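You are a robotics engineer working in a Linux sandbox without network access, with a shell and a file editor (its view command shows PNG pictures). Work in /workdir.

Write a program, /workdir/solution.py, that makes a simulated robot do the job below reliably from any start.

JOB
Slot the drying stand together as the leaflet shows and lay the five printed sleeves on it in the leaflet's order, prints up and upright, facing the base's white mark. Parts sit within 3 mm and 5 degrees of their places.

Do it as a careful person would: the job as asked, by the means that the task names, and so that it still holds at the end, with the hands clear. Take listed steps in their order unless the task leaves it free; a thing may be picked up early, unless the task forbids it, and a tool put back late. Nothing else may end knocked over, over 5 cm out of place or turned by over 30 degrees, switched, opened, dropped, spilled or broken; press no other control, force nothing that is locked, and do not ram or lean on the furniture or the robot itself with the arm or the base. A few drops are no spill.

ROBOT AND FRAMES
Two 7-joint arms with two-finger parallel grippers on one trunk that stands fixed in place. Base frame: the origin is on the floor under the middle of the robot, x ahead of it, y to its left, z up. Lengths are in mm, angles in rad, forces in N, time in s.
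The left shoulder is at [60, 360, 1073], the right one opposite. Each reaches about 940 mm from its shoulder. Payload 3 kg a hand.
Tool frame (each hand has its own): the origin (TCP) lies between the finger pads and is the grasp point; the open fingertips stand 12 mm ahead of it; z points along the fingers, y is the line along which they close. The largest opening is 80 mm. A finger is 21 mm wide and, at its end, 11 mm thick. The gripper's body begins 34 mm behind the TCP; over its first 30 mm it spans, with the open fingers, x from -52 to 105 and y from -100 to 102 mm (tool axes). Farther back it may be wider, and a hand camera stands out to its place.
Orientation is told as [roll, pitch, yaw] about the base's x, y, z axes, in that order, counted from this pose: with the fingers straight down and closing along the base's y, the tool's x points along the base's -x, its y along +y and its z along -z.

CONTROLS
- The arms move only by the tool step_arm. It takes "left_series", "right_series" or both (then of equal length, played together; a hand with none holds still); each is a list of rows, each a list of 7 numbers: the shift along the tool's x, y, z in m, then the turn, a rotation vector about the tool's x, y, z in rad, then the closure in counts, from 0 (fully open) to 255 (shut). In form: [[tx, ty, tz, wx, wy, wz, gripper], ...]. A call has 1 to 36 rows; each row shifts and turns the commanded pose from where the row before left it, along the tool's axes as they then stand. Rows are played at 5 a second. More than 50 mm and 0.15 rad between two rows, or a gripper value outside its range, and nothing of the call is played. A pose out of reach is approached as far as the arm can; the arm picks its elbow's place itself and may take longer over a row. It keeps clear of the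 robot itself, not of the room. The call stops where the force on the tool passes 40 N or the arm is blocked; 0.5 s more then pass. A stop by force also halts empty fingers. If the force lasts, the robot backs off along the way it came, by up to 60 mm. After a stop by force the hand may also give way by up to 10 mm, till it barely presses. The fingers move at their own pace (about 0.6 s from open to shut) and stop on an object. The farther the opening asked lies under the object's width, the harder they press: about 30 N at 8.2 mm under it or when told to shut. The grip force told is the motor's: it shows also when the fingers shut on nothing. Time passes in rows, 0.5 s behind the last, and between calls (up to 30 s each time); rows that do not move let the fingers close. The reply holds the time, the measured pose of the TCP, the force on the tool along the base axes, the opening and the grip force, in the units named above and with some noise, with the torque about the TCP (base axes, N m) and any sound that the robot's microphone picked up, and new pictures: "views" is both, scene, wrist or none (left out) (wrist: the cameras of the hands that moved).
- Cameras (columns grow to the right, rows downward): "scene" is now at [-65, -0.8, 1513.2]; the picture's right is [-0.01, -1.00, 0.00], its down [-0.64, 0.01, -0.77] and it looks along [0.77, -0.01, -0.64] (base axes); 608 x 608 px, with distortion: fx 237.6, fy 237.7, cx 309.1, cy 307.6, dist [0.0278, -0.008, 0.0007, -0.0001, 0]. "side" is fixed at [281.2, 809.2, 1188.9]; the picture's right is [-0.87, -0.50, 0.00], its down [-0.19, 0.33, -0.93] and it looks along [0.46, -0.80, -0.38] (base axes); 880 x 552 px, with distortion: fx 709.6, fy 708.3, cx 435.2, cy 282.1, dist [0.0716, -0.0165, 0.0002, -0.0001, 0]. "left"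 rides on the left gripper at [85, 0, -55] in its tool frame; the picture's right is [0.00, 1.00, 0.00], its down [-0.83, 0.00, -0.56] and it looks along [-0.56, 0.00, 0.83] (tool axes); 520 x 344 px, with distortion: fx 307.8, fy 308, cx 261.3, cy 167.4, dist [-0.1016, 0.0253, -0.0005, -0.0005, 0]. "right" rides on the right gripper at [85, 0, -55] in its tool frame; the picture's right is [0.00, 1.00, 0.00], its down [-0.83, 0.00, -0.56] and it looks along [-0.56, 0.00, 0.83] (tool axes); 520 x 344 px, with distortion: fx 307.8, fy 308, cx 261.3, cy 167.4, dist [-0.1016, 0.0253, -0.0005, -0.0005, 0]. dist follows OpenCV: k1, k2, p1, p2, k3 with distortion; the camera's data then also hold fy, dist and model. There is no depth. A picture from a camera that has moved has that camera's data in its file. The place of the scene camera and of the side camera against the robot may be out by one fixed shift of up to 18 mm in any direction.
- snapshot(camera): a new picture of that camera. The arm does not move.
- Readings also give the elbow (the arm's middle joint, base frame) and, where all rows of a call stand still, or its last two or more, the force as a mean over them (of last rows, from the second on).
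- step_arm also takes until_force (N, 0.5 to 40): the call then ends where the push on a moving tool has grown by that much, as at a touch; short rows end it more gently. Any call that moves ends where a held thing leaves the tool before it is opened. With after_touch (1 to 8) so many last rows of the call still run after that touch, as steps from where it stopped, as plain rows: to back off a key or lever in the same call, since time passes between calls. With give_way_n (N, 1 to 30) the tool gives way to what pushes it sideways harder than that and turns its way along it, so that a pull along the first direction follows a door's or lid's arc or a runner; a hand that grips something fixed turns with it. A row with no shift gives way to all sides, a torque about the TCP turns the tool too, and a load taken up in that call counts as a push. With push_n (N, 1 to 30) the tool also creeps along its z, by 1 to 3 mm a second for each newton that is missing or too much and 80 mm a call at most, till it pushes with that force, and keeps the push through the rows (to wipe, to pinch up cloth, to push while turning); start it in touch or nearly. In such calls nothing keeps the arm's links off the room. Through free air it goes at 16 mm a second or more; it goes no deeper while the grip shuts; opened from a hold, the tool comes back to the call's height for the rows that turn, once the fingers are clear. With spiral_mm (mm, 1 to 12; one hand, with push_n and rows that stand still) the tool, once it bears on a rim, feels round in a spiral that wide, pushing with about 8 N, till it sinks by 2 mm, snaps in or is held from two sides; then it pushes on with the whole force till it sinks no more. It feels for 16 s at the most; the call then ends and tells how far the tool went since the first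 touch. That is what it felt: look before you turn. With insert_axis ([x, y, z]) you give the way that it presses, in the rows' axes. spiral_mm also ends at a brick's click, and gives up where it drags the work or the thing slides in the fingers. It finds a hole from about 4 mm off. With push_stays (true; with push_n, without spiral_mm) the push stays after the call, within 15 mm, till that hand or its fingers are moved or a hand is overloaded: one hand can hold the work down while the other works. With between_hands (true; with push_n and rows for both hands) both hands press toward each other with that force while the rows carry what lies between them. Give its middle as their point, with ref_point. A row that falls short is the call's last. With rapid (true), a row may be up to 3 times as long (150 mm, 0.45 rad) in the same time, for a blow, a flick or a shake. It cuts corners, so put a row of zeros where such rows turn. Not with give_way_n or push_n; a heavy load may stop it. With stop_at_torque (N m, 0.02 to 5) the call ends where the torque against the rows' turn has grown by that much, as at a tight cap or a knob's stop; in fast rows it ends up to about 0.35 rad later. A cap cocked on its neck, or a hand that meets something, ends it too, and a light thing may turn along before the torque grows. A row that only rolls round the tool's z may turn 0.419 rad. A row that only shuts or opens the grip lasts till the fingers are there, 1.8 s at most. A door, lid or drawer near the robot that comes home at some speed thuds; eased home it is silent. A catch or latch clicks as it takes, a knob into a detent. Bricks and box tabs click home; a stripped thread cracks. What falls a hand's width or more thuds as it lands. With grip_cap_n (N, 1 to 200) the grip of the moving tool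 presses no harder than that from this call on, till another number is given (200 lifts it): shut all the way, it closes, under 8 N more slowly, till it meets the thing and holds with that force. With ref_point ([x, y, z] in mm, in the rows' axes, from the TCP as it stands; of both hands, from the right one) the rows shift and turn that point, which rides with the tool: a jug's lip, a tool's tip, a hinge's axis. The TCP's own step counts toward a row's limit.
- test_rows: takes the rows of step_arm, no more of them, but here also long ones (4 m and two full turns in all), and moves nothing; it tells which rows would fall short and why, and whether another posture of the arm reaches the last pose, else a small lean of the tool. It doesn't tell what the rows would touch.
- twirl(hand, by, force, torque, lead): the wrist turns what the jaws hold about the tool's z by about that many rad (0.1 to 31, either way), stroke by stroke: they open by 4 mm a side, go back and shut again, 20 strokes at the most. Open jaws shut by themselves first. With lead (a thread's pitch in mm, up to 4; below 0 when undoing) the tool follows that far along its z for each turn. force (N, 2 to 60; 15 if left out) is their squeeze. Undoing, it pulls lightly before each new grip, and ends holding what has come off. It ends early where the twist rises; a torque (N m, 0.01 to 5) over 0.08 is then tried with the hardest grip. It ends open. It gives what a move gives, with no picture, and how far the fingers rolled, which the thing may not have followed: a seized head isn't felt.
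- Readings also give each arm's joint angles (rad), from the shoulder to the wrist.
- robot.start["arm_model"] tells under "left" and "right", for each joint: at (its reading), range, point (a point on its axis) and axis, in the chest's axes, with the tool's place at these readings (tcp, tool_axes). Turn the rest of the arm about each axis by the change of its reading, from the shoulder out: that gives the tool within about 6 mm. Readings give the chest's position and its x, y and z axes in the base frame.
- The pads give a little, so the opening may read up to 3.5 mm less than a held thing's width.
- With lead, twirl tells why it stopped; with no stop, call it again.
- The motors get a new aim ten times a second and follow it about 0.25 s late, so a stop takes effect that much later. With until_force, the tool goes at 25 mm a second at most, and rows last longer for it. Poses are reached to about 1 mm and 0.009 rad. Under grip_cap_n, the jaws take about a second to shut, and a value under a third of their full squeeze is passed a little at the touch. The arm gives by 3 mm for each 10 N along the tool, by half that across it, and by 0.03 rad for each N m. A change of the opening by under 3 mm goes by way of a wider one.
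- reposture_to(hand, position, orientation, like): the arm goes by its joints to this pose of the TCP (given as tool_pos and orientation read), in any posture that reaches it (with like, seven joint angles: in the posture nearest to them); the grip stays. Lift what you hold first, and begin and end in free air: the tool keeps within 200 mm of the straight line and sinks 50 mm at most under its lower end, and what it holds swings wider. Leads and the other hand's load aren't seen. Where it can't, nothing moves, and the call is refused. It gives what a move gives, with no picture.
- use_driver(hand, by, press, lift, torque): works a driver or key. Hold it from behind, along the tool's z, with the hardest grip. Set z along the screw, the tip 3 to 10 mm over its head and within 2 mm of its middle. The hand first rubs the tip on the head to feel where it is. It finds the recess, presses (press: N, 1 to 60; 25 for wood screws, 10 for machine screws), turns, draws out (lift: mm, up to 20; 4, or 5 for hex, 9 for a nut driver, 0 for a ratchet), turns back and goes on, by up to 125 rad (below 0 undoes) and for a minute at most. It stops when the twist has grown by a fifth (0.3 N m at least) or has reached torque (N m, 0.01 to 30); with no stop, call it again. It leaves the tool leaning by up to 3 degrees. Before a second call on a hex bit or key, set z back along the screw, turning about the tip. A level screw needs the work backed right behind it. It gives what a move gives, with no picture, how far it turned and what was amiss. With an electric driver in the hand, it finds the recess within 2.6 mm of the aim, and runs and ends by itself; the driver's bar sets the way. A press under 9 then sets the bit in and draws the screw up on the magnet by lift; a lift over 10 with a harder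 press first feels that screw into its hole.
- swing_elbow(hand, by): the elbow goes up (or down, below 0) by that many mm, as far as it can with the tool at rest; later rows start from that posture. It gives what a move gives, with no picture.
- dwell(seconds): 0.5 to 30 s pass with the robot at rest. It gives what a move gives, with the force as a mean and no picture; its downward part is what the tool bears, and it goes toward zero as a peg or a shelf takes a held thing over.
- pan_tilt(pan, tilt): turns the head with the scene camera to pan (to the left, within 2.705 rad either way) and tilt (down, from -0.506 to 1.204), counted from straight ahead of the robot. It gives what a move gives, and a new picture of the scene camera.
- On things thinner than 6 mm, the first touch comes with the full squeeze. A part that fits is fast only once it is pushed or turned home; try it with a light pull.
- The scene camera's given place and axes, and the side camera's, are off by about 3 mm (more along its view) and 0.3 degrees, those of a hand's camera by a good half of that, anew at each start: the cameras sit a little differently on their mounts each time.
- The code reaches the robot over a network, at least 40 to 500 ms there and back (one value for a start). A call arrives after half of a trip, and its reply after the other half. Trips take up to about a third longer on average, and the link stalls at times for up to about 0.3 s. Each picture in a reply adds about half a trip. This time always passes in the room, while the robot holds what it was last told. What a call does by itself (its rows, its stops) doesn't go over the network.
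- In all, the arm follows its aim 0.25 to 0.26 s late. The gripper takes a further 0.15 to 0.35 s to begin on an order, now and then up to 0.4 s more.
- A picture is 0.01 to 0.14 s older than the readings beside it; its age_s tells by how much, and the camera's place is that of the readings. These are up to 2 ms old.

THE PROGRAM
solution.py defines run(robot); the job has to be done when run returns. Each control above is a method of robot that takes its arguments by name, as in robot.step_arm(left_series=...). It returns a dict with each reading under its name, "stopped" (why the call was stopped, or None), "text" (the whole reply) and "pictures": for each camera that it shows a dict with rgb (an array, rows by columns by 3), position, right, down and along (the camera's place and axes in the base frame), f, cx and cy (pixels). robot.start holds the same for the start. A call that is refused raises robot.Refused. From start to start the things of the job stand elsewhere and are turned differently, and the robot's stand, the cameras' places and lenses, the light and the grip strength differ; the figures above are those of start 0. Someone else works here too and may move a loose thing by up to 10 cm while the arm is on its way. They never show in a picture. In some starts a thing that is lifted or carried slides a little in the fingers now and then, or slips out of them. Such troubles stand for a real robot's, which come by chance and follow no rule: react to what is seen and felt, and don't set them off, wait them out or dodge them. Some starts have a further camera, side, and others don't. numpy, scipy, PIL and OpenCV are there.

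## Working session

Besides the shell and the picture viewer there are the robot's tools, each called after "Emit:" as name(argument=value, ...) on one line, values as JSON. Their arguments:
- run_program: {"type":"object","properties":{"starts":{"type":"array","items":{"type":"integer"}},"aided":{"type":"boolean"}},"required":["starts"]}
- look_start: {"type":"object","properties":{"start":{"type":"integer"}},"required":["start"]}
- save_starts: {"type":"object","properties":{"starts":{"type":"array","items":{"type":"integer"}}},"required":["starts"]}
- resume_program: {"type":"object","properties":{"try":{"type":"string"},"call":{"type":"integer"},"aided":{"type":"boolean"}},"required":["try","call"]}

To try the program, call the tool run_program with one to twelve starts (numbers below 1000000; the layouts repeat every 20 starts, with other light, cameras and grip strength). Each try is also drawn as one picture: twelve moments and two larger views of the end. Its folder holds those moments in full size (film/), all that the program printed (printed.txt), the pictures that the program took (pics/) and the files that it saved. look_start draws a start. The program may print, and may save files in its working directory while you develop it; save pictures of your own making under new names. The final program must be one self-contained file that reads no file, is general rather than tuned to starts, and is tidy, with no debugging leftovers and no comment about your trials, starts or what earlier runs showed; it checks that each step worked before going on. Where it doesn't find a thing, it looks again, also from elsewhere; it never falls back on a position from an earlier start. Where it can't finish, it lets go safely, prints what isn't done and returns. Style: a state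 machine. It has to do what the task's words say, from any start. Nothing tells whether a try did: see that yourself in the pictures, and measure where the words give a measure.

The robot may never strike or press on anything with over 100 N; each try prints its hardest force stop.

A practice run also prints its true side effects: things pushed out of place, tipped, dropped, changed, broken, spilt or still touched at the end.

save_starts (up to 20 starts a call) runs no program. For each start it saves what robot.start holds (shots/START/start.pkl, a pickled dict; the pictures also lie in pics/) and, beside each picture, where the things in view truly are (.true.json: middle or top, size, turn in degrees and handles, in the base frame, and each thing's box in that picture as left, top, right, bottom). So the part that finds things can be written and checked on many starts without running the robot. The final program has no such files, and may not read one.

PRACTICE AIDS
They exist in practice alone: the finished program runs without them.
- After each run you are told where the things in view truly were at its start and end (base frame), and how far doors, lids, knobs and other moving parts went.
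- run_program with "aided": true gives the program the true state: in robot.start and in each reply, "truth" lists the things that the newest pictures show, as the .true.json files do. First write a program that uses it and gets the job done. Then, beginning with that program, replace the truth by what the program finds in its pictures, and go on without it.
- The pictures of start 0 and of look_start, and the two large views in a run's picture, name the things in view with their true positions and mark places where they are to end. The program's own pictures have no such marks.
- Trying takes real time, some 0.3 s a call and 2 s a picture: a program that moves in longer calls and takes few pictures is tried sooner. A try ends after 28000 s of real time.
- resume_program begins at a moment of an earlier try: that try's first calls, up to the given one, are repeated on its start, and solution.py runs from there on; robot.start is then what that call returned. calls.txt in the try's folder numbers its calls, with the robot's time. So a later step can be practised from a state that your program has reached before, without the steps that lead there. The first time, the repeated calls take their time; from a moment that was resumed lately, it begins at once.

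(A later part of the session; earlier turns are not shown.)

Emit:
run_program(starts=[20,21], aided=true)

```text
start 20: the program ran to its end; ended at 1985 s after 619 calls; force stops 0; side effects: none; picture: runs/013_start20/film.png
truly, at the start (base frame, mm): stand base middle [730.0, -9.0, 753.0], turned -4.0 degrees; cross bearer middle [762.0, 274.0, 772.0], turned 0.0 degrees; cross bearer middle [762.0, 238.0, 772.0], turned 0.0 degrees; cross bearer middle [762.0, 202.0, 772.0], turned 0.0 degrees; toothed rail middle [762.0, 346.0, 776.0], turned 0.0 degrees; side guard middle [762.0, 418.0, 776.0], turned 0.0 degrees; toothed rail middle [762.0, 310.0, 776.0], turned 0.0 degrees; side guard middle [762.0, 382.0, 776.0], turned 0.0 degrees; orange printed sleeve middle [842.0, -330.0, 759.0], turned -93.0 degrees; green printed sleeve middle [639.0, -318.0, 759.0], turned -93.0 degrees; purple printed sleeve middle [910.0, -333.0, 759.0], turned -93.0 degrees; red printed sleeve middle [775.0, -326.0, 759.0], turned -93.0 degrees; blue printed sleeve middle [707.0, -322.0, 759.0], turned -93.0 degrees; green t-shirt middle [798.0, 638.0, 766.0]; sleeve board middle [775.0, -326.0, 749.0], turned -93.0 degrees
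truly, at the end (base frame, mm): stand base middle [744.0, -15.0, 753.0], turned -14.0 degrees; cross bearer middle [768.0, 82.0, 779.0], turned -14.0 degrees; cross bearer middle [745.0, -15.0, 779.0], turned -14.0 degrees; cross bearer middle [721.0, -112.0, 779.0], turned 166.0 degrees; toothed rail middle [812.0, -32.0, 803.0], turned 76.0 degrees; side guard middle [598.0, 417.0, 775.0], turned 0.0 degrees; toothed rail middle [676.0, 2.0, 803.0], turned 76.0 degrees; side guard middle [616.0, 17.0, 803.0], turned -104.0 degrees; orange printed sleeve middle [842.0, -330.0, 759.0], turned -93.0 degrees; green printed sleeve middle [639.0, -318.0, 759.0], turned -93.0 degrees; purple printed sleeve middle [910.0, -333.0, 759.0], turned -93.0 degrees; red printed sleeve middle [775.0, -326.0, 759.0], turned -93.0 degrees; blue printed sleeve middle [707.0, -322.0, 759.0], turned -93.0 degrees
solution.py:1578: RuntimeWarning: invalid value encountered in arccos
  def ps(s, P): return f"({P[0,3]:.1f},{P[1,3]:.1f},{P[2,3]:.1f}|{np.degrees(heading(P)):.1f},{np.degrees(np.arccos(min(1,P[2,2]))):.1f})"
find: no guard is to be seen
find: no guard is to be seen
find: no guard is to be seen
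find: no guard is to be seen
find: no guard is to be seen
not done: guard, blue, red, purple, green, orange

start 21: the program ran to its end; ended at 697 s after 371 calls; force stops 0; side effects: none; picture: runs/013_start21/film.png
truly, at the start (base frame, mm): stand base middle [459.0, 39.0, 753.0], turned -91.0 degrees; cross bearer middle [462.0, 324.0, 772.0], turned 0.0 degrees; cross bearer middle [462.0, 288.0, 772.0], turned 0.0 degrees; cross bearer middle [462.0, 252.0, 772.0], turned 0.0 degrees; toothed rail middle [462.0, 396.0, 776.0], turned 0.0 degrees; side guard middle [462.0, 468.0, 776.0], turned 0.0 degrees; toothed rail middle [462.0, 360.0, 776.0], turned 0.0 degrees; side guard middle [462.0, 432.0, 776.0], turned 0.0 degrees; orange printed sleeve middle [528.0, -264.0, 759.0], turned -90.0 degrees; green printed sleeve middle [324.0, -263.0, 759.0], turned -90.0 degrees; purple printed sleeve middle [596.0, -264.0, 759.0], turned -90.0 degrees; red printed sleeve middle [460.0, -264.0, 759.0], turned -90.0 degrees; blue printed sleeve middle [392.0, -263.0, 759.0], turned -90.0 degrees; sleeve board middle [460.0, -264.0, 749.0], turned -90.0 degrees; slat board middle [462.0, 360.0, 749.0], turned -90.0 degrees; leaflet middle [798.0, 74.0, 873.0], turned -92.0 degrees
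truly, at the end (base frame, mm): stand base middle [459.0, 39.0, 753.0], turned -91.0 degrees; cross bearer middle [359.0, 41.0, 779.0], turned -91.0 degrees; cross bearer middle [459.0, 39.0, 779.0], turned -91.0 degrees; cross bearer middle [559.0, 37.0, 779.0], turned -91.0 degrees; toothed rail middle [461.0, 109.0, 803.0], turned -1.0 degrees; side guard middle [462.0, 171.0, 803.0], turned -1.0 degrees; toothed rail middle [458.0, -32.0, 803.0], turned -1.0 degrees; side guard middle [456.0, -95.0, 803.0], turned -1.0 degrees; orange printed sleeve middle [528.0, -264.0, 759.0], turned -90.0 degrees; green printed sleeve middle [319.0, -268.0, 759.0], turned -97.0 degrees; purple printed sleeve middle [462.0, 37.0, 821.0], turned -91.0 degrees; red printed sleeve middle [512.0, 37.0, 821.0], turned -91.0 degrees; blue printed sleeve middle [562.0, 36.0, 821.0], turned -91.0 degrees; slat board middle [462.0, 360.0, 749.0], turned -90.0 degrees; sleeve board middle [460.0, -264.0, 749.0], turned -90.0 degrees
carry: the green has left the fingers
find: the right arm has not arrived: stopped in row 12 (right hand): the arm was blocked (forearm on something outside); the commanded pose is now the measured one
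find: the right arm has not arrived: stopped in row 12 (right hand): the arm was blocked (forearm on something outside); the commanded pose is now the measured one
find: the right arm has not arrived: stopped in row 13 (right hand): the arm was blocked (forearm on something outside); the commanded pose is now the measured one
find: the right arm has not arrived: stopped in row 13 (right hand): the arm was blocked (forearm on something outside); the commanded pose is now the measured one
find: the right arm has not arrived: stopped in row 13 (right hand): the arm was blocked (forearm on something outside); the commanded pose is now the measured one
find: the right arm has not arrived: stopped in row 13 (right hand): the arm was blocked (forearm on something outside); the commanded pose is now the measured one
pick: the right arm has not arrived: stopped in row 3 (right hand): the arm was blocked (forearm on something outside); the commanded pose is now the measured one
pick: the right arm has not arrived: stopped in row 4 (right hand): the arm was blocked; the commanded pose is now the measured one
pick: the right arm has not arrived: stopped in row 2 (right hand): the arm was blocked; the commanded pose is now the measured one
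pick: the right arm has not arrived: stopped in row 3 (right hand): the arm was blocked; the commanded pose is now the measured one
pick: the right arm has not arrived: stopped in row 3 (right hand): the arm was blocked; the commanded pose is now the measured one
not done: green, orange
```

```bash
cd /workdir && grep -v '^     #' runs/013_start20/log.txt | cut -c1-260 | head -230 | tail -150
```

```text
   plan bearer left  grip [ 0.   0.  37.5] [[-1.0, 0.0, -0.0], [0.0, 0.0, -1.0]] 15 slack [83, 44]
PICK bearer call=94 t=213.3 wall=291
     best_fit bearer 1 [('(762.2,273.9,748.2|0.0,0.1)', 0.86)]
   pick bearer (762.2,273.9,748.2|0.0,0.1) 0.86
     NEW 101 cross bearer [761.0, 273.0, 796.0] 0.0 1
CARRY bearer call=101 t=224.9 wall=303
     NEW 102 cross bearer [754.0, 87.0, 821.0] -10.0 0
ALIGN bearer call=104 t=230.5 wall=310
     best_fit bearer 11 [('(754.0,86.6,798.3|-9.6,0.6)', 0.69), ('(754.0,86.6,798.2|-9.6,0.6)', 0.69), ('(754.8,86.4,798.2|-9.5,1.1)', 0.58)]
     best_fit bearer 5 [('(754.0,86.7,798.3|-9.6,0.6)', 0.7), ('(744.4,88.3,798.2|-9.6,0.6)', 0.5), ('(751.3,87.1,798.2|-9.6,0.6)', 0.46)]
   held bearer moved [0.32 0.02 0.99|0.47 -0.54 0.02] 0.7 [[0.65, 192.52], [0.94, 59.85]]
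   truth held cross bearer [754.0, 87.0, 821.0] -10.0 0 mine [753.8  86.5 822. ] (754.0,86.7,798.3|-9.6,0.6)
     best_fit stand 1 [('(738.9,-13.3,767.3|-9.3,0.0)', 0.87)]
   stand (738.9,-13.3,767.3|-9.3,0.0) 0.87
SEAT bearer call=106 t=232.3 wall=315
     NEW 107 cross bearer [757.0, 84.0, 794.0] -10.0 1
   over [0.19 0.17 15.08|-0.04 0.09 0.25]
     NEW 110 cross bearer [755.0, 86.0, 779.0] -9.0 0
   down [-0.17 -0.03 0.68|-0.04 -0.26 0.25]
CHECK bearer call=112 t=243.7 wall=332
     best_fit stand 1 [('(738.9,-13.3,767.3|-9.4,0.0)', 0.86)]
   stand (738.9,-13.3,767.3|-9.4,0.0) 0.86
     best_fit bearer 2 [('(754.7,85.4,755.6|-9.1,0.3)', 0.83), ('(754.8,85.4,755.6|-9.1,0.2)', 0.83)]
   check bearer [-0.54 -0.18 -0.19|0.31 -0.04 0.28] 0.83
CHOOSE bearer call=115 t=247.2 wall=337
CHOOSE rail call=115 t=247.2 wall=337
PLAN rail call=115 t=247.2 wall=337
   plan rail left  grip [17.7  0.  45. ] [[1.0, -0.0, -0.0], [-0.0, 0.0, -1.0]] 15 slack [70, 91]
PICK rail call=117 t=255.1 wall=348
     best_fit rail 1 [('(762.3,309.9,748.3|0.0,0.2)', 0.83)]
   pick rail (762.3,309.9,748.3|0.0,0.2) 0.83
     NEW 124 toothed rail [761.0, 311.0, 801.0] 0.0 0
CARRY rail call=124 t=270.0 wall=365
     NEW 125 toothed rail [671.0, -1.0, 860.0] 80.0 0
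ALIGN rail call=127 t=276.3 wall=374
     best_fit rail 11 [('(671.5,-2.1,833.1|80.7,0.2)', 0.8), ('(671.5,-2.1,833.1|80.7,0.2)', 0.8), ('(671.4,-2.2,833.0|80.7,0.3)', 0.8)]
     best_fit rail 5 [('(671.7,-1.9,833.2|80.7,0.3)', 0.81), ('(671.6,-2.2,833.2|80.7,0.4)', 0.8), ('(671.6,-2.1,833.2|80.7,0.4)', 0.8)]
   held rail moved [-0.86 -0.40 0.52|-0.34 0.29 -0.01] 0.81 [[0.81, 263.66], [0.96, 63.0]]
   truth held toothed rail [671.0, -2.0, 860.0] 81.0 0 mine [671.5  -1.9 861. ] (671.7,-1.9,833.2|80.7,0.3)
     best_fit stand 1 [('(739.3,-13.0,767.3|-9.4,0.0)', 0.79)]
   stand (739.3,-13.0,767.3|-9.4,0.0) 0.79
SEAT rail call=129 t=278.0 wall=380
     NEW 130 toothed rail [669.0, -3.0, 834.0] 81.0 0
   over [-0.01 0.14 30.73|0.06 0.00 0.10]
     NEW 133 toothed rail [669.0, -2.0, 803.0] 81.0 0
   down [-0.49 0.52 0.33|-0.06 0.00 -0.01]
CHECK rail call=135 t=290.7 wall=397
     best_fit stand 1 [('(739.2,-13.3,767.3|-9.3,0.0)', 0.81)]
   stand (739.2,-13.3,767.3|-9.3,0.0) 0.81
     best_fit rail 2 [('(669.6,-1.9,775.6|80.7,0.1)', 0.91), ('(669.6,-1.9,775.6|80.7,0.1)', 0.91)]
   check rail [-0.05 0.51 0.30|-0.01 -0.05 0.01] 0.91
CHOOSE rail call=138 t=294.2 wall=403
CHOOSE rail call=138 t=294.2 wall=403
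PLAN rail call=138 t=294.2 wall=403
SHOVE rail call=140 t=304.0 wall=417
   shove left rail [-30.  -0.   0.] (762.3,345.9,803.3|148.9,180.0)
     NEW 143 toothed rail [743.0, 346.0, 776.0] 0.0 1
FIND rail call=144 t=312.4 wall=428
     best_fit stand 1 [('(738.7,-13.5,767.3|-9.4,0.0)', 0.81)]
   stand (738.7,-13.5,767.3|-9.4,0.0) 0.81
     best_fit rail 8 [('(743.2,345.8,748.2|-0.2,0.4)', 0.92), ('(763.0,344.2,787.4|179.8,53.1)', 0.3), ('(746.6,344.2,782.0|-0.1,51.4)', 0.27)]
   sought rail (743.2,345.8,748.2|-0.2,0.4) 0.92
   truth sought toothed rail [743.0, 347.0, 776.0] 0.0 0 mine [743.2 346.  776. ] (743.2,345.8,748.2|-0.2,0.4)
CHOOSE rail call=152 t=327.4 wall=467
PLAN rail call=152 t=327.4 wall=467
SHOVE rail call=153 t=327.4 wall=494
   shove left rail [-30.    0.1   0. ] (743.2,346.0,803.5|148.8,nan)
     NEW 156 toothed rail [725.0, 347.0, 776.0] 0.0 0
FIND rail call=157 t=362.4 wall=505
     best_fit stand 1 [('(739.1,-13.4,767.3|-9.3,0.0)', 0.84)]
   stand (739.1,-13.4,767.3|-9.3,0.0) 0.84
     best_fit rail 8 [('(725.3,346.4,748.3|-0.3,0.3)', 0.89), ('(725.3,346.4,748.3|-0.3,0.3)', 0.89), ('(745.0,344.8,786.1|-0.3,51.3)', 0.26)]
   sought rail (725.3,346.4,748.3|-0.3,0.3) 0.89
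   truth sought toothed rail [725.0, 347.0, 776.0] 0.0 0 mine [725.3 346.5 776.1] (725.3,346.4,748.3|-0.3,0.3)
CHOOSE rail call=165 t=378.4 wall=547
PLAN rail call=165 t=378.4 wall=547
SHOVE rail call=166 t=378.4 wall=572
   shove left rail [ -0.2 -30.    0. ] (725.3,346.5,803.6|148.8,180.0)
     NEW 169 toothed rail [725.0, 343.0, 776.0] 0.0 10
FIND rail call=170 t=413.4 wall=581
     best_fit stand 1 [('(739.2,-13.6,767.3|-9.2,0.0)', 0.84)]
   stand (739.2,-13.6,767.3|-9.2,0.0) 0.84
     best_fit rail 8 [('(725.6,346.6,749.1|0.0,9.5)', 0.84), ('(745.3,346.8,786.5|-0.4,48.6)', 0.21), ('(754.2,419.8,801.0|180.0,48.2)', 0.18)]
   sought rail (725.6,346.6,749.1|0.0,9.5) 0.84
   truth sought toothed rail [725.0, 343.0, 776.0] 0.0 10 mine [725.6 342.1 776.5] (725.6,346.6,749.1|0.0,9.5)
CHOOSE rail call=178 t=428.6 wall=627
PLAN rail call=178 t=428.6 wall=627
SHOVE rail call=179 t=428.6 wall=663
   shove left rail [-30.  -0.   0.] (725.6,342.1,804.0|148.5,180.0)
     NEW 182 toothed rail [708.0, 343.0, 776.0] 0.0 10
FIND rail call=183 t=466.8 wall=670
     best_fit stand 1 [('(739.0,-13.7,767.3|-9.3,0.0)', 0.82)]
   stand (739.0,-13.7,767.3|-9.3,0.0) 0.82
     best_fit rail 8 [('(764.5,420.0,802.0|179.9,49.0)', 0.24), ('(712.3,374.7,755.6|0.3,48.8)', 0.22), ('(755.0,414.2,818.8|-179.9,50.2)', 0.22)]
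     best_fit rail 8 [('(740.9,346.4,786.0|-0.1,48.3)', 0.21), ('(725.3,414.4,816.1|-0.3,47.4)', 0.2), ('(754.2,382.4,787.3|0.5,51.0)', 0.2)]
     best_fit rail 8 [('(755.0,415.2,814.7|-177.8,47.4)', 0.21), ('(738.2,346.6,797.0|0.1,46.3)', 0.2), ('(807.4,410.4,802.1|178.6,47.1)', 0.19)]
     best_fit rail 7 [('(708.2,372.8,792.0|4.3,44.8)', 0.22), ('(737.6,409.1,804.9|178.0,51.6)', 0.22), ('(705.3,375.8,804.9|3.8,50.9)', 0.2)]
     best_fit rail 8 [('(707.0,374.5,777.9|0.6,48.9)', 0.22), ('(746.6,413.0,830.0|-177.3,53.1)', 0.21), ('(809.3,411.2,804.9|177.7,49.2)', 0.19)]
     best_fit rail 3 [('(706.3,376.3,802.0|4.6,50.8)', 0.22), ('(715.0,375.9,797.7|4.2,50.5)', 0.18), ('(762.5,413.0,814.4|3.0,44.1)', 0.17)]
     best_fit rail 6 [('(718.1,346.5,852.6|179.7,55.5)', 0.21), ('(737.0,375.4,841.5|2.5,47.0)', 0.19), ('(780.6,408.0,828.8|-179.0,49.9)', 0.19)]
     best_fit rail 0 []
     best_fit rail 1 [('(740.0,410.7,844.9|-179.4,52.1)', 0.19)]
     best_fit rail 8 [('(771.0,401.4,815.3|-158.4,51.2)', 0.19), ('(726.8,394.0,806.8|21.9,46.5)', 0.19), ('(755.3,403.4,804.6|-159.4,49.1)', 0.19)]
     best_fit rail 8 [('(742.2,391.4,812.7|-159.4,45.5)', 0.19), ('(689.5,396.8,817.0|20.6,51.2)', 0.18), ('(707.7,396.6,805.7|21.6,49.8)', 0.18)]
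     best_fit rail 8 [('(742.6,382.9,825.1|-159.0,52.7)', 0.19), ('(750.3,349.0,831.6|-158.8,50.7)', 0.19), ('(719.4,396.1,816.1|20.2,46.3)', 0.19)]
     best_fit rail 8 [('(736.0,395.0,813.3|-160.1,44.3)', 0.19), ('(764.4,393.5,818.1|-160.2,44.0)', 0.18), ('(732.4,392.9,822.7|-159.1,43.6)', 0.17)]
     best_fit rail 8 [('(738.9,382.0,826.1|-159.6,53.1)', 0.21), ('(739.1,406.7,813.9|20.1,47.8)', 0.18), ('(704.9,387.8,821.9|20.7,43.2)', 0.18)]
     best_fit rail 8 [('(732.1,364.7,792.1|-159.5,22.3)', 0.21), ('(735.3,396.2,819.3|-160.1,43.8)', 0.19), ('(721.8,342.9,797.3|-159.8,45.8)', 0.19)]
     best_fit rail 8 [('(763.3,407.9,816.9|18.8,55.6)', 0.2), ('(754.0,386.7,834.8|-159.9,55.5)', 0.19), ('(700.0,378.2,848.4|20.2,40.4)', 0.19)]
     best_fit rail 8 [('(720.8,347.2,808.1|-161.3,44.5)', 0.22), ('(727.8,352.4,799.9|-160.8,44.3)', 0.21), ('(729.4,348.6,789.2|-161.1,42.6)', 0.21)]
     best_fit rail 1 [('(760.7,400.3,825.6|18.1,62.7)', 0.2)]
     best_fit rail 8 [('(851.6,395.7,801.9|159.3,45.1)', 0.2), ('(698.8,384.4,827.8|-21.2,52.9)', 0.2), ('(773.8,393.3,825.6|159.2,47.9)', 0.19)]
     best_fit rail 8 [('(700.7,382.7,822.2|-20.9,52.4)', 0.19), ('(743.5,411.9,820.2|160.1,46.4)', 0.19), ('(777.9,393.8,823.4|160.3,43.7)', 0.17)]
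     best_fit rail 8 [('(722.9,387.9,827.3|-22.1,48.4)', 0.19), ('(712.4,378.6,815.9|-20.5,45.1)', 0.19), ('(721.3,391.1,816.3|-20.3,45.8)', 0.19)]
     best_fit rail 8 [('(707.3,399.3,814.5|-20.5,51.3)', 0.2), ('(734.6,406.9,816.7|160.1,41.6)', 0.17), ('(772.5,392.8,845.2|159.2,45.5)', 0.16)]
     best_fit rail 8 [('(717.5,376.6,822.3|-20.2,46.4)', 0.2), ('(747.4,418.4,842.5|160.3,51.6)', 0.2), ('(725.0,391.9,817.0|-19.7,45.6)', 0.19)]
     best_fit rail 5 [('(781.2,391.3,835.3|159.9,43.3)', 0.17), ('(743.6,406.7,822.3|160.3,42.0)', 0.16), ('(741.6,373.3,863.0|159.3,44.4)', 0.16)]
     best_fit rail 8 [('(723.3,376.5,812.8|-19.3,47.5)', 0.21), ('(760.1,417.0,830.7|160.1,56.8)', 0.2), ('(717.4,415.7,840.0|160.0,57.1)', 0.19)]
     best_fit rail 0 []
     best_fit rail 8 [('(709.1,362.0,826.5|-18.4,43.6)', 0.2), ('(738.2,381.9,809.8|-18.7,43.1)', 0.2), ('(775.2,396.0,827.0|161.0,60.6)', 0.2)]
     best_fit rail 8 [('(555.3,246.6,734.0|90.0,53.4)', 0.3), ('(555.4,262.8,735.6|89.8,54.7)', 0.29), ('(555.5,358.9,735.4|-90.2,55.0)', 0.29)]
     best_fit rail 8 [('(555.6,342.7,736.8|-90.3,54.7)', 0.27), ('(556.4,261.3,741.9|89.4,52.2)', 0.26), ('(555.7,364.5,738.0|-90.3,54.6)', 0.25)]
     best_fit rail 8 [('(556.4,360.8,741.7|90.4,54.2)', 0.26), ('(556.2,369.1,739.6|-89.8,53.1)', 0.26), ('(557.5,260.2,749.3|90.9,53.6)', 0.25)]
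     best_fit rail 8 [('(559.2,277.6,761.5|-91.8,50.7)', 0.21), ('(559.2,339.9,762.1|-91.5,51.5)', 0.2), ('(559.3,325.9,761.2|-91.7,49.0)', 0.2)]
     best_fit rail 8 [('(561.1,295.3,775.3|92.1,54.2)', 0.23), ('(560.7,345.7,772.1|92.3,53.5)', 0.22), ('(560.4,284.6,768.2|91.8,48.1)', 0.21)]
     best_fit rail 8 [('(563.1,250.2,786.7|-92.7,50.7)', 0.19), ('(560.6,379.8,777.9|-92.3,56.5)', 0.19), ('(561.1,247.2,774.8|-92.7,54.4)', 0.18)]
     best_fit rail 8 [('(563.5,301.6,775.7|93.5,52.0)', 0.2), ('(562.0,309.7,780.7|92.9,53.0)', 0.2), ('(565.2,253.0,783.2|94.0,47.6)', 0.19)]
     best_fit rail 8 [('(564.3,254.9,795.5|-93.7,53.2)', 0.19), ('(562.9,376.6,786.6|-93.7,54.5)', 0.18), ('(566.2,359.9,809.2|-94.1,55.4)', 0.18)]
     best_fit rail 8 [('(565.8,254.9,788.3|94.7,57.7)', 0.22), ('(563.7,321.8,791.4|93.8,52.4)', 0.19), ('(563.1,371.2,787.0|93.6,52.3)', 0.17)]
   hints rail [[793.0, 388.0, 776.0], [556.0, -302.0, 776.0], [559.0, 289.0, 776.0], [541.0, 1.0, 776.0], [778.0, -194.0, 776.0]]
   inspect [('guard', '(761.9,381.2,748.3|0.0,0.7)', 0.82), ('guard', '(761.8,417.6,748.2|0.0,0.3)', 0.88), ('rail', '(707.3,346.4,749.2|-0.0,9.0)', 0.9)]
CHOOSE rail call=199 t=532.2 wall=1586
PLAN rail call=199 t=532.2 wall=1586
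SHOVE rail call=200 t=532.2 wall=1602
   shove left rail [-30.   0.   0.] (707.3,342.1,804.1|148.4,180.0)
     NEW 203 toothed rail [690.0, 343.0, 776.0] 0.0 10
FIND rail call=204 t=553.9 wall=1610
     best_fit stand 1 [('(738.9,-13.6,767.3|-9.3,0.0)', 0.82)]
   stand (738.9,-13.6,767.3|-9.3,0.0) 0.82
     best_fit rail 8 [('(751.2,414.2,819.8|-179.9,50.5)', 0.27), ('(778.7,345.9,772.0|179.8,44.6)', 0.24), ('(741.4,345.7,773.7|-0.0,46.6)', 0.24)]
     best_fit rail 8 [('(691.7,377.6,768.5|0.5,52.8)', 0.25), ('(756.1,392.7,782.7|179.7,22.0)', 0.21), ('(740.4,410.0,800.6|-178.3,48.5)', 0.21)]
     best_fit rail 8 [('(735.2,413.0,814.6|178.6,50.0)', 0.22), ('(748.4,412.6,812.9|178.8,48.8)', 0.22), ('(786.4,411.2,806.0|178.2,47.8)', 0.22)]
     best_fit rail 8 [('(691.2,376.0,774.2|0.4,50.7)', 0.24), ('(739.1,375.3,784.0|-0.7,50.0)', 0.22), ('(748.8,373.5,761.0|-0.4,45.9)', 0.22)]
     best_fit rail 8 [('(739.2,376.6,836.7|-178.5,43.9)', 0.28), ('(751.5,405.6,822.0|2.6,45.6)', 0.23), ('(760.7,378.4,812.9|176.7,51.9)', 0.22)]
     best_fit rail 4 [('(742.1,373.7,786.7|-0.5,49.1)', 0.22), ('(692.5,377.5,803.8|1.9,49.3)', 0.21), ('(745.7,374.3,778.3|-0.5,50.3)', 0.2)]
     best_fit rail 2 [('(753.8,377.5,829.9|-177.8,44.9)', 0.25), ('(728.2,348.7,810.6|-1.8,51.6)', 0.2)]
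     best_fit rail 0 []
     best_fit rail 1 [('(717.3,362.0,837.6|-11.7,55.7)', 0.2)]
     best_fit rail 8 [('(751.7,400.0,815.6|-152.9,48.9)', 0.19), ('(696.3,395.6,816.6|21.0,49.1)', 0.18), ('(710.4,395.9,803.1|21.3,46.6)', 0.18)]
     best_fit rail 8 [('(685.8,384.3,810.2|20.1,29.0)', 0.2), ('(668.9,381.2,803.0|20.0,48.3)', 0.19), ('(687.3,379.9,805.7|20.7,49.8)', 0.18)]
```

```bash
cd /workdir && grep -n 'PLAN green' runs/013_start21/log.txt | head -2; awk '/PLAN green/{f=1} f' runs/013_start21/log.txt | cut -c1-280 | head -70
```

```text
560:PLAN green call=287 t=539.2 wall=789
661:PLAN green call=346 t=651.2 wall=937
PLAN green call=287 t=539.2 wall=789
     #288 left n=11 to [ 320.  380. 1080.] err [-0.2  0.6 -0.1] [-0.23  0.11  0.  ] F[-0.9  0.7  0.6] open 79.6 g0.1    
   plan green right  grip [16.   0.   4.5] [[0.93, 0.05, 0.35], [0.36, -0.13, -0.92]] 53 slack [21, 164]
PICK green call=289 t=543.8 wall=794
     #290 right n=11 to [ 331.4 -257.2  818.3] err [ 0.2 -0.8  2.9] [-0.26  0.24  0.17] F[-0.6 -0.5 -0.1] open 53.0 g0.0    
     #291 right n=1 to [ 331.6 -258.   821.2] err [-0.2 -0.3 -0.2] [ 0.12 -0.1   0.04] F[ 0.7  0.1 -0.2] open 53.0 g0.1    
     best_fit green 1 [('(324.7,-262.6,758.5|-90.0,0.9)', 0.96)]
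   pick green (324.7,-262.6,758.5|-90.0,0.9) 0.96
     #292 right n=4 to [ 325.9 -274.5  773.6] err [-0.4 -0.4 -1. ] [ 0.13 -0.2   0.16] F[-0.7 -1.   0.6] open 53.0 g0.1    
     #293 right n=1 to [ 325.9 -274.5  773.6] err [ 0.7 -0.3  0.4] [ 0.25 -0.25 -0.33] F[ 0.   0.1 -0.2] open 53.0 g0.2    
     #294 right n=1 to [ 325.9 -274.5  773.6] err [-0.  -0.4  0.2] [-0.17  0.1   0.16] F[-0.2 -0.1  0.7] open 53.0 g0.0    
     #295 right n=4 to [ 324.6 -278.6  763. ] err [0.4 1.5 4.1] [-0.05  0.    0.08] F[-0.2  0.3  1. ] open 53.0 g0.0 {'until_force': 5} stopped in row 4 (right hand): the force on the tool changed by as much as was asked; the commanded pose now lies on the row's line, as far alon
     #296 right n=3 to [ 325.  -277.1  767.1] err [ 0.   0.1 -0.1] [-0. -0. -0.] F[ 0.6 -0.2 -0.9] open 42.9 g18.1    
     NEW 297 green printed sleeve [324.0, -263.0, 784.0] -90.0 0
     #297 right n=4 to [ 325.  -277.1  792.1] err [-0.4  0.3 -0.5] [-0.17 -0.01  0.  ] F[ 1.1 -0.5 -0.4] open 42.9 g18.6    
CARRY green call=297 t=555.6 wall=811
     NEW 298 green printed sleeve [319.0, -268.0, 759.0] -97.0 0
     #298 right n=11 to [409.1  25.1 882.9] err [ -64.6 -235.     0.7] [-0.1  16.35  0.57] F[-0.6  1.8 -0.1] open 38.6 g0.1  stopped in row 7 (right hand): the held thing left the tool; the commanded pose is now the measured one  
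   SETBACK the green has left the fingers
RECOVER green call=298 t=557.5 wall=814
     #299 left n=3 to [ 319.8  380.6 1079.9] err [ 0.4 -1.6 -0.2] [-0.   -0.11 -0.11] F[ 0.7 -0.5  0.2] open 79.6 g0.1    
     #300 right n=3 to [ 344.5 -209.9  883.6] err [-0.9 -1.1  0.3] [-0.    0.    0.06] F[ 0.  -0.2  0.5] open 44.6 g0.2    
     #301 right n=4 to [ 345.9 -197.2  916.2] err [-0.5 -1.   0.8] [-0.   -0.    0.06] F[-0.2  0.8 -0.1] open 44.6 g0.1    
CHOOSE green call=301 t=561.8 wall=819
FIND green call=301 t=561.8 wall=819
     #302 right n=12 to [ 319.9 -248.8 1066.4] err [-0.3 -0.6  0.1] [0.35 0.25 0.02] F[-0.3 -0.5  0.7] open 79.5 g0.1    
     #303 right n=1 to [ 319.6 -249.4 1066.5] err [ 0.1 -0.1 -0.2] [ 0.07 -0.03  0.21] F[-0.6  0.2  0. ] open 79.5 g0.1    
     ELBOW right [65.4, -571.8, 1322.5]
     #304 right n=13 to [ 335.5 -267.1 1016. ] err [-3.4  3.5 10.7] [ -1.25  -0.1  -17.38] F[-0.1  0.   0.5] open 79.5 g0.1  stopped in row 12 (right hand): the arm was blocked (forearm on something outside); the commanded pose is now the measured one  
   SETBACK the right arm has not arrived: stopped in row 12 (right hand): the arm was blocked (forearm on something outside); the commanded pose is now the measured one
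RECOVER green call=304 t=568.7 wall=829
     #305 left n=3 to [ 319.8  380.6 1079.9] err [ 0.3 -1.2 -0.3] [-0.   -0.11 -0.11] F[-0.3  0.1  1. ] open 79.6 g0.1    
     #306 right n=3 to [ 332.1 -263.6 1026.7] err [-0.1 -0.   0. ] [-0.11  0.01 -0.11] F[ 0.3  0.2 -0.5] open 79.5 g0.1    
     #307 right n=4 to [ 333.  -251.4 1059.5] err [-0.6  0.4  0.4] [-0.    0.   -0.11] F[-0.6 -0.1 -0.2] open 79.5 g0.1    
CHOOSE green call=307 t=572.6 wall=834
FIND green call=307 t=572.6 wall=834
     #308 right n=10 to [ 319.9 -248.8 1066.4] err [ 1.  -0.9  0.2] [ 0.15  0.04 -0.04] F[ 0.1  0.3 -0.2] open 79.5 g0.1    
     #309 right n=1 to [ 320.2 -249.  1066.4] err [-0.3 -0.6  0.1] [0.21 0.07 0.21] F[-0.2  0.6  0.2] open 79.5 g0.1    
     #310 right n=13 to [ 335.5 -267.1 1016. ] err [-2.8  3.7  9.1] [ -1.25  -0.13 -14.46] F[0.2 0.7 0.5] open 79.5 g0.1  stopped in row 12 (right hand): the arm was blocked (forearm on something outside); the commanded pose is now the measured one  
   SETBACK the right arm has not arrived: stopped in row 12 (right hand): the arm was blocked (forearm on something outside); the commanded pose is now the measured one
RECOVER green call=310 t=579.2 wall=843
     #311 left n=3 to [ 319.8  380.6 1079.9] err [ 0.3 -1.  -0.2] [-0.   -0.11 -0.11] F[-0.9 -0.3  1.2] open 79.6 g0.1    
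     #312 right n=3 to [ 332.7 -263.4 1025.1] err [ 0.1 -0.   0. ] [-0.  0.  0.] F[-0.2  0.1  0.7] open 79.5 g0.1    
     #313 right n=4 to [ 332.9 -251.1 1057.9] err [-0.  -0.3  0.5] [ 0.11 -0.   -0.11] F[-0.2  0.4 -0.8] open 79.5 g0.0    
CHOOSE green call=313 t=583.1 wall=847
FIND green call=313 t=583.1 wall=847
     #314 right n=11 to [ 319.9 -248.8 1066.4] err [-0.6 -0.  -0.3] [ 0.09  0.19 -0.32] F[0.  0.1 0.3] open 79.5 g0.1    
     #315 right n=1 to [ 319.8 -248.8 1066.3] err [-0.3 -0.2 -0.3] [ 0.06  0.14 -0.07] F[ 0.   0.2 -0.5] open 79.5 g0.1    
     #316 right n=13 to [ 335.5 -267.1 1016. ] err [-1.3  1.9  7. ] [ -0.93   0.15 -12.27] F[ 0.5 -0.3 -0.4] open 79.5 g0.1  stopped in row 13 (right hand): the arm was blocked (forearm on something outside); the commanded pose is now the measured one  
   SETBACK the right arm has not arrived: stopped in row 13 (right hand): the arm was blocked (forearm on something outside); the commanded pose is now the measured one
RECOVER green call=316 t=590.8 wall=857
     #317 left n=3 to [ 319.8  380.6 1079.9] err [ 0.3 -1.2 -0.1] [-0.   -0.11 -0.11] F[-0.2  0.3 -0.4] open 79.6 g0.1    
     #318 right n=3 to [ 334.2 -265.2 1023. ] err [-0.1  0.1  0.1] [ 0.   -0.11  0.04] F[ 0.  -0.4  0.9] open 79.5 g0.0    
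     #319 right n=4 to [ 334.1 -253.1 1055.9] err [-0.2 -0.1  0. ] [ 0.   -0.11  0.04] F[0.3 0.3 0.2] open 79.5 g0.1    
CHOOSE green call=319 t=594.7 wall=861
FIND green call=319 t=594.7 wall=861
     #320 right n=11 to [ 319.9 -248.8 1066.4] err [ 0.6  0.9 -0.5] [ 0.04  0.17 -0.13] F[-0.9 -0.7 -0.9] open 79.5 g0.0    
     #321 right n=1 to [ 320.1 -248.5 1066.2] err [ 0.4 -0.2 -0.3] [-0.07  0.08 -0.04] F[ 0.1  0.  -1.1] open 79.5 g0.1    
     #322 right n=13 to [ 335.5 -267.1 1016. ] err [-0.5  0.9  3.1] [-0.27  0.22 -4.47] F[-0.4  0.7  0.7] open 79.5 g0.0  stopped in row 13 (right hand): the arm was blocked (forearm on something outside); the commanded pose is now the measured one  
   SETBACK the right arm has not arrived: stopped in row 13 (right hand): the arm was blocked (forearm on something outside); the commanded pose is now the measured one
RECOVER green call=322 t=601.8 wall=870
     #323 left n=3 to [ 319.8  380.6 1079.9] err [ 0.3 -1.2 -0.2] [-0.   -0.11 -0.11] F[0.2 1.3 0.1] open 79.6 g0.0    
     #324 right n=3 to [ 335.  -266.2 1019.1] err [-0.   0.1  0. ] [0. 0. 0.] F[-0.1  0.1  0.5] open 79.5 g0.1    
     #325 right n=4 to [ 333.3 -254.6 1052.1] err [ 0.2 -0.2  0.2] [-0. -0.  0.] F[0.1 0.2 0.9] open 79.5 g0.0    
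CHOOSE green call=325 t=605.7 wall=874
FIND green call=325 t=605.7 wall=874
     #326 right n=12 to [ 319.9 -248.8 1066.4] err [ 0.2 -0.8  0.2] [-0.06  0.01 -0.17] F[ 0.6 -0.1  0. ] open 79.5 g0.1    
     #327 right n=1 to [ 320.  -249.  1066.5] err [ 0.1 -0.5 -0.2] [-0.14 -0.04 -0.07] F[-0.8  0.3 -0.3] open 79.5 g0.1    
     #328 right n=13 to [ 335.5 -267.1 1016. ] err [0.1 1.8 0.9] [-0.24  0.06 -0.92] F[0.3 0.3 0.6] open 79.5 g0.1  stopped in row 13 (right hand): the arm was blocked (forearm on something outside); the commanded pose is now the measured one  
   SETBACK the right arm has not arrived: stopped in row 13 (right hand): the arm was blocked (forearm on something outside); the commanded pose is now the measured one
```

```bash
cd /workdir && awk '/^SEAT bearer/{n++} n==1' runs/013_start20/log.txt | cut -c1-260 | head -60; grep -n "draw\|ELBOW" runs/013_start2[01]/log.txt
```

```text
SEAT bearer call=53 t=137.9 wall=175
     NEW 54 cross bearer [723.0, -111.0, 796.0] 176.0 1
     #54 left n=5 to [ 692.7 -107.4  807.7] err [-0.2 -1.1  1.7] [-0.27 -0.12 -0.33] F[ 0.4 -1.2  0.1] open 8.3 g25.9 {'until_force': 5}   
     #55 left n=1 to [ 692.7 -107.4  806.7] err [-0.4 -1.6  0.7] [0.14 0.03 0.12] F[0.1 0.  0.3] open 8.3 g26.1    
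     #56 left n=1 to [ 692.7 -107.4  806.7] err [1.2 0.4 0.2] [-0.1  -0.07 -0.04] F[ 0.7  0.2 -0.6] open 8.3 g26.0    
     #57 left n=1 to [ 692.7 -107.4  806.7] err [ 0.3  0.5 -0.1] [-0.1  -0.07  0.07] F[-0.8  0.2 -0.3] open 8.3 g26.0    
   over [-0.35 -0.47 14.43|0.09 0.08 0.07]
     NEW 58 cross bearer [723.0, -109.0, 779.0] 176.0 0
     #58 left n=6 to [ 692.7 -107.4  789.7] err [-0.1  0.6  2.6] [-0.12 -0.41  0.07] F[-0.3  1.1  3.9] open 8.3 g26.1 {'until_force': 8}   
   down [-0.16 -0.54 0.31|0.09 0.42 0.07]
   draw 75.0
     #59 right n=2 to [ 489.7 -265.4 1001.9] err [-0.9 -1.4  0.5] [ 0.18 -0.55 -0.34] F[ 0.1 -0.3 -0.5] open 80.1 g0.0    
     NEW 60 stand base [670.0, -12.0, 754.0] -9.0 1
     NEW 60 cross bearer [653.0, -111.0, 778.0] 171.0 1
     #60 left n=15 to [ 617.6 -107.2  790.4] err [2.8 1.8 0.1] [ 0.02 -0.36 -0.98] F[ 6.6 -0.7 -0.8] open 9.8 g25.9    
     #61 left n=3 to [ 620.4 -105.4  790.5] err [0.  0.  0.2] [0.23 0.04 0.23] F[0.1 0.1 0.1] open 15.6 g0.1    
     #62 left n=3 to [ 620.5 -105.2  815.5] err [-1.9 -1.5  0.5] [0.15 0.51 0.74] F[ 0.3 -0.6 -0.1] open 15.6 g0.2    
CHECK bearer call=62 t=155.5 wall=204
     #63 left n=3 to [ 619.7 -105.8  900.7] err [-1.5 -0.3 -0.6] [0.08 0.18 0.32] F[-0.4 -0.1 -0.9] open 79.7 g0.1    
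     #64 right n=1 to [ 488.8 -266.8 1002.4] err [0.6 0.  0.8] [-0.09  0.24  0.1 ] F[-0.2 -0.5  0.1] open 80.1 g0.0    
     #65 left n=1 to [ 618.2 -106.1  900.1] err [0. 0. 0.] [-0.  0.  0.] F[ 0.5  0.  -0.6] open 79.7 g0.1    
     best_fit stand 1 [('(654.9,-9.5,767.2|-4.0,0.0)', 0.17)]
     best_fit stand 2 [('(670.5,-12.1,767.1|-9.3,0.0)', 0.81), ('(639.7,-7.1,767.1|-9.3,0.0)', 0.37)]
   stand (670.5,-12.1,767.1|-9.3,0.0) 0.81
     best_fit bearer 2 [('(654.1,-109.0,755.3|171.0,1.8)', 0.79), ('(652.7,-108.1,753.6|175.4,0.5)', 0.22)]
   check bearer [0.53 -0.96 -0.28|-1.84 -0.09 0.29] 0.79
CHOOSE bearer call=65 t=159.2 wall=211
CHOOSE bearer call=65 t=159.2 wall=211
PLAN bearer call=65 t=159.2 wall=211
     #66 right n=10 to [ 320. -380. 1080.] err [ 1.4  1.9 -0.4] [ 0.11  0.11 -0.  ] F[-0.1  0.  -1. ] open 80.1 g0.0    
   plan bearer left  grip [ 0.   0.  37.5] [[-1.0, 0.0, -0.0], [0.0, 0.0, -1.0]] 15 slack [78, 77]
PICK bearer call=67 t=164.0 wall=217
     #68 left n=31 to [762.2 238.  845.5] err [-1.6  1.9 -0.8] [-0.39  0.3   0.48] F[-0.2 -0.9  1. ] open 15.2 g0.0    
     #69 left n=1 to [760.6 239.9 844.7] err [-0.1  0.   0.4] [ 0.   -0.06 -0.  ] F[ 0.  -0.4  0.3] open 15.2 g0.0    
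     best_fit bearer 1 [('(762.1,237.9,748.2|0.1,0.2)', 0.86)]
   pick bearer (762.1,237.9,748.2|0.1,0.2) 0.86
     #70 left n=3 to [762.  238.1 811.7] err [ 0.4 -0.8 -2. ] [ 0.01 -0.08 -0.2 ] F[ 0.3  0.5 -0.3] open 15.2 g0.0    
     #71 left n=1 to [762.  238.1 811.7] err [ 0.5 -0.9  0.3] [ 0.01 -0.08 -0.2 ] F[-0.4  0.6  0.1] open 15.2 g0.1    
     #72 left n=1 to [762.  238.1 811.7] err [-0.5  0.1  0.6] [ 0.01 -0.13  0.31] F[-0.1 -0.7  0.6] open 15.2 g0.1    
     #73 left n=9 to [762.  238.  785.7] err [-0.7 -0.2  0.2] [ 0.01 -0.13  0.31] F[-0.5 -0.8 -0.2] open 15.2 g0.2 {'until_force': 5}   
     #74 left n=3 to [761.7 237.9 785.8] err [-0.4 -0.1  0.1] [ 0.01 -0.08  0.18] F[-0.5 -0.6  1.2] open 8.0 g26.0    
     NEW 75 cross bearer [761.0, 237.0, 797.0] 0.0 0
     #75 left n=4 to [761.7 237.9 810.8] err [-1.1 -0.4  0. ] [ 0.01 -0.08  0.18] F[-0.2  0.2 -1.2] open 8.0 g25.9    
CARRY bearer call=75 t=180.2 wall=235
     NEW 76 cross bearer [669.0, -13.0, 820.0] -9.0 0
     #76 left n=10 to [669.8 -12.  834.8] err [-1.1 -0.9 -0.5] [ 0.11 -0.02  0.15] F[-0.1  0.6 -0.8] open 8.0 g25.8    
     #78 right n=11 to [ 513.3 -169.3  984.6] err [-1.1 -0.7  1.3] [-0.27  0.49  0.16] F[ 0.  -0.4 -0.6] open 80.1 g0.1    
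ALIGN bearer call=78 t=186.1 wall=244
     #79 right n=1 to [ 512.2 -170.   985.9] err [ 0.2 -0.  -0.1] [ 0.02 -0.54 -0.04] F[ 0.  -0.4 -0.2] open 80.1 g0.0    
     #80 left n=1 to [668.7 -12.9 834.3] err [0.1 0.5 0.1] [ 0. -0.  0.] F[ 0.8  0.3 -1. ] open 8.0 g25.8    
     best_fit bearer 11 [('(669.5,-12.4,797.4|-9.2,0.7)', 0.65), ('(670.0,-12.5,797.5|-9.2,0.7)', 0.65), ('(669.5,-12.4,797.4|-9.2,0.7)', 0.65)]
     best_fit bearer 5 [('(669.8,-12.3,797.4|-9.2,0.8)', 0.68), ('(670.4,-12.4,797.4|-9.2,0.8)', 0.61), ('(660.1,-10.7,797.3|-9.2,0.8)', 0.53)]
   held bearer moved [0.24 0.16 0.70|0.60 -0.38 -0.02] 0.68 [[0.65, 193.16], [0.88, 62.13]]
   truth held cross bearer [669.0, -12.0, 820.0] -9.0 0 mine [669.6 -12.6 821.1] (669.8,-12.3,797.4|-9.2,0.8)
     best_fit stand 1 [('(670.3,-12.0,767.1|-9.2,0.0)', 0.79)]
   stand (670.3,-12.0,767.1|-9.2,0.0) 0.79
runs/013_start20/log.txt:40:     ELBOW left [272.3, 449.3, 1308.2]
runs/013_start20/log.txt:43:     ELBOW left [274.0, 476.0, 1286.7]
runs/013_start20/log.txt:92:   draw 75.0
runs/013_start20/log.txt:148:   draw -75.0
runs/013_start20/log.txt:456:     ELBOW left [258.8, 505.3, 1289.4]
runs/013_start20/log.txt:569:     ELBOW left [297.0, 517.3, 1237.9]
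runs/013_start20/log.txt:592:     ELBOW left [277.3, 530.7, 1246.2]
runs/013_start20/log.txt:601:     ELBOW left [125.6, 541.9, 1335.9]
runs/013_start20/log.txt:678:     ELBOW left [-94.8, 608.8, 1216.9]
runs/013_start20/log.txt:702:   draw 45.0
runs/013_start20/log.txt:762:   draw -45.0
runs/013_start20/log.txt:1070:     ELBOW left [-67.7, 642.6, 1176.4]
runs/013_start20/log.txt:1149:     ELBOW left [-35.8, 663.4, 1147.3]
runs/013_start21/log.txt:39:     ELBOW right [-158.9, -414.0, 1308.0]
runs/013_start21/log.txt:219:     ELBOW right [-12.9, -517.0, 1349.9]
runs/013_start21/log.txt:587:     ELBOW right [65.4, -571.8, 1322.5]
```

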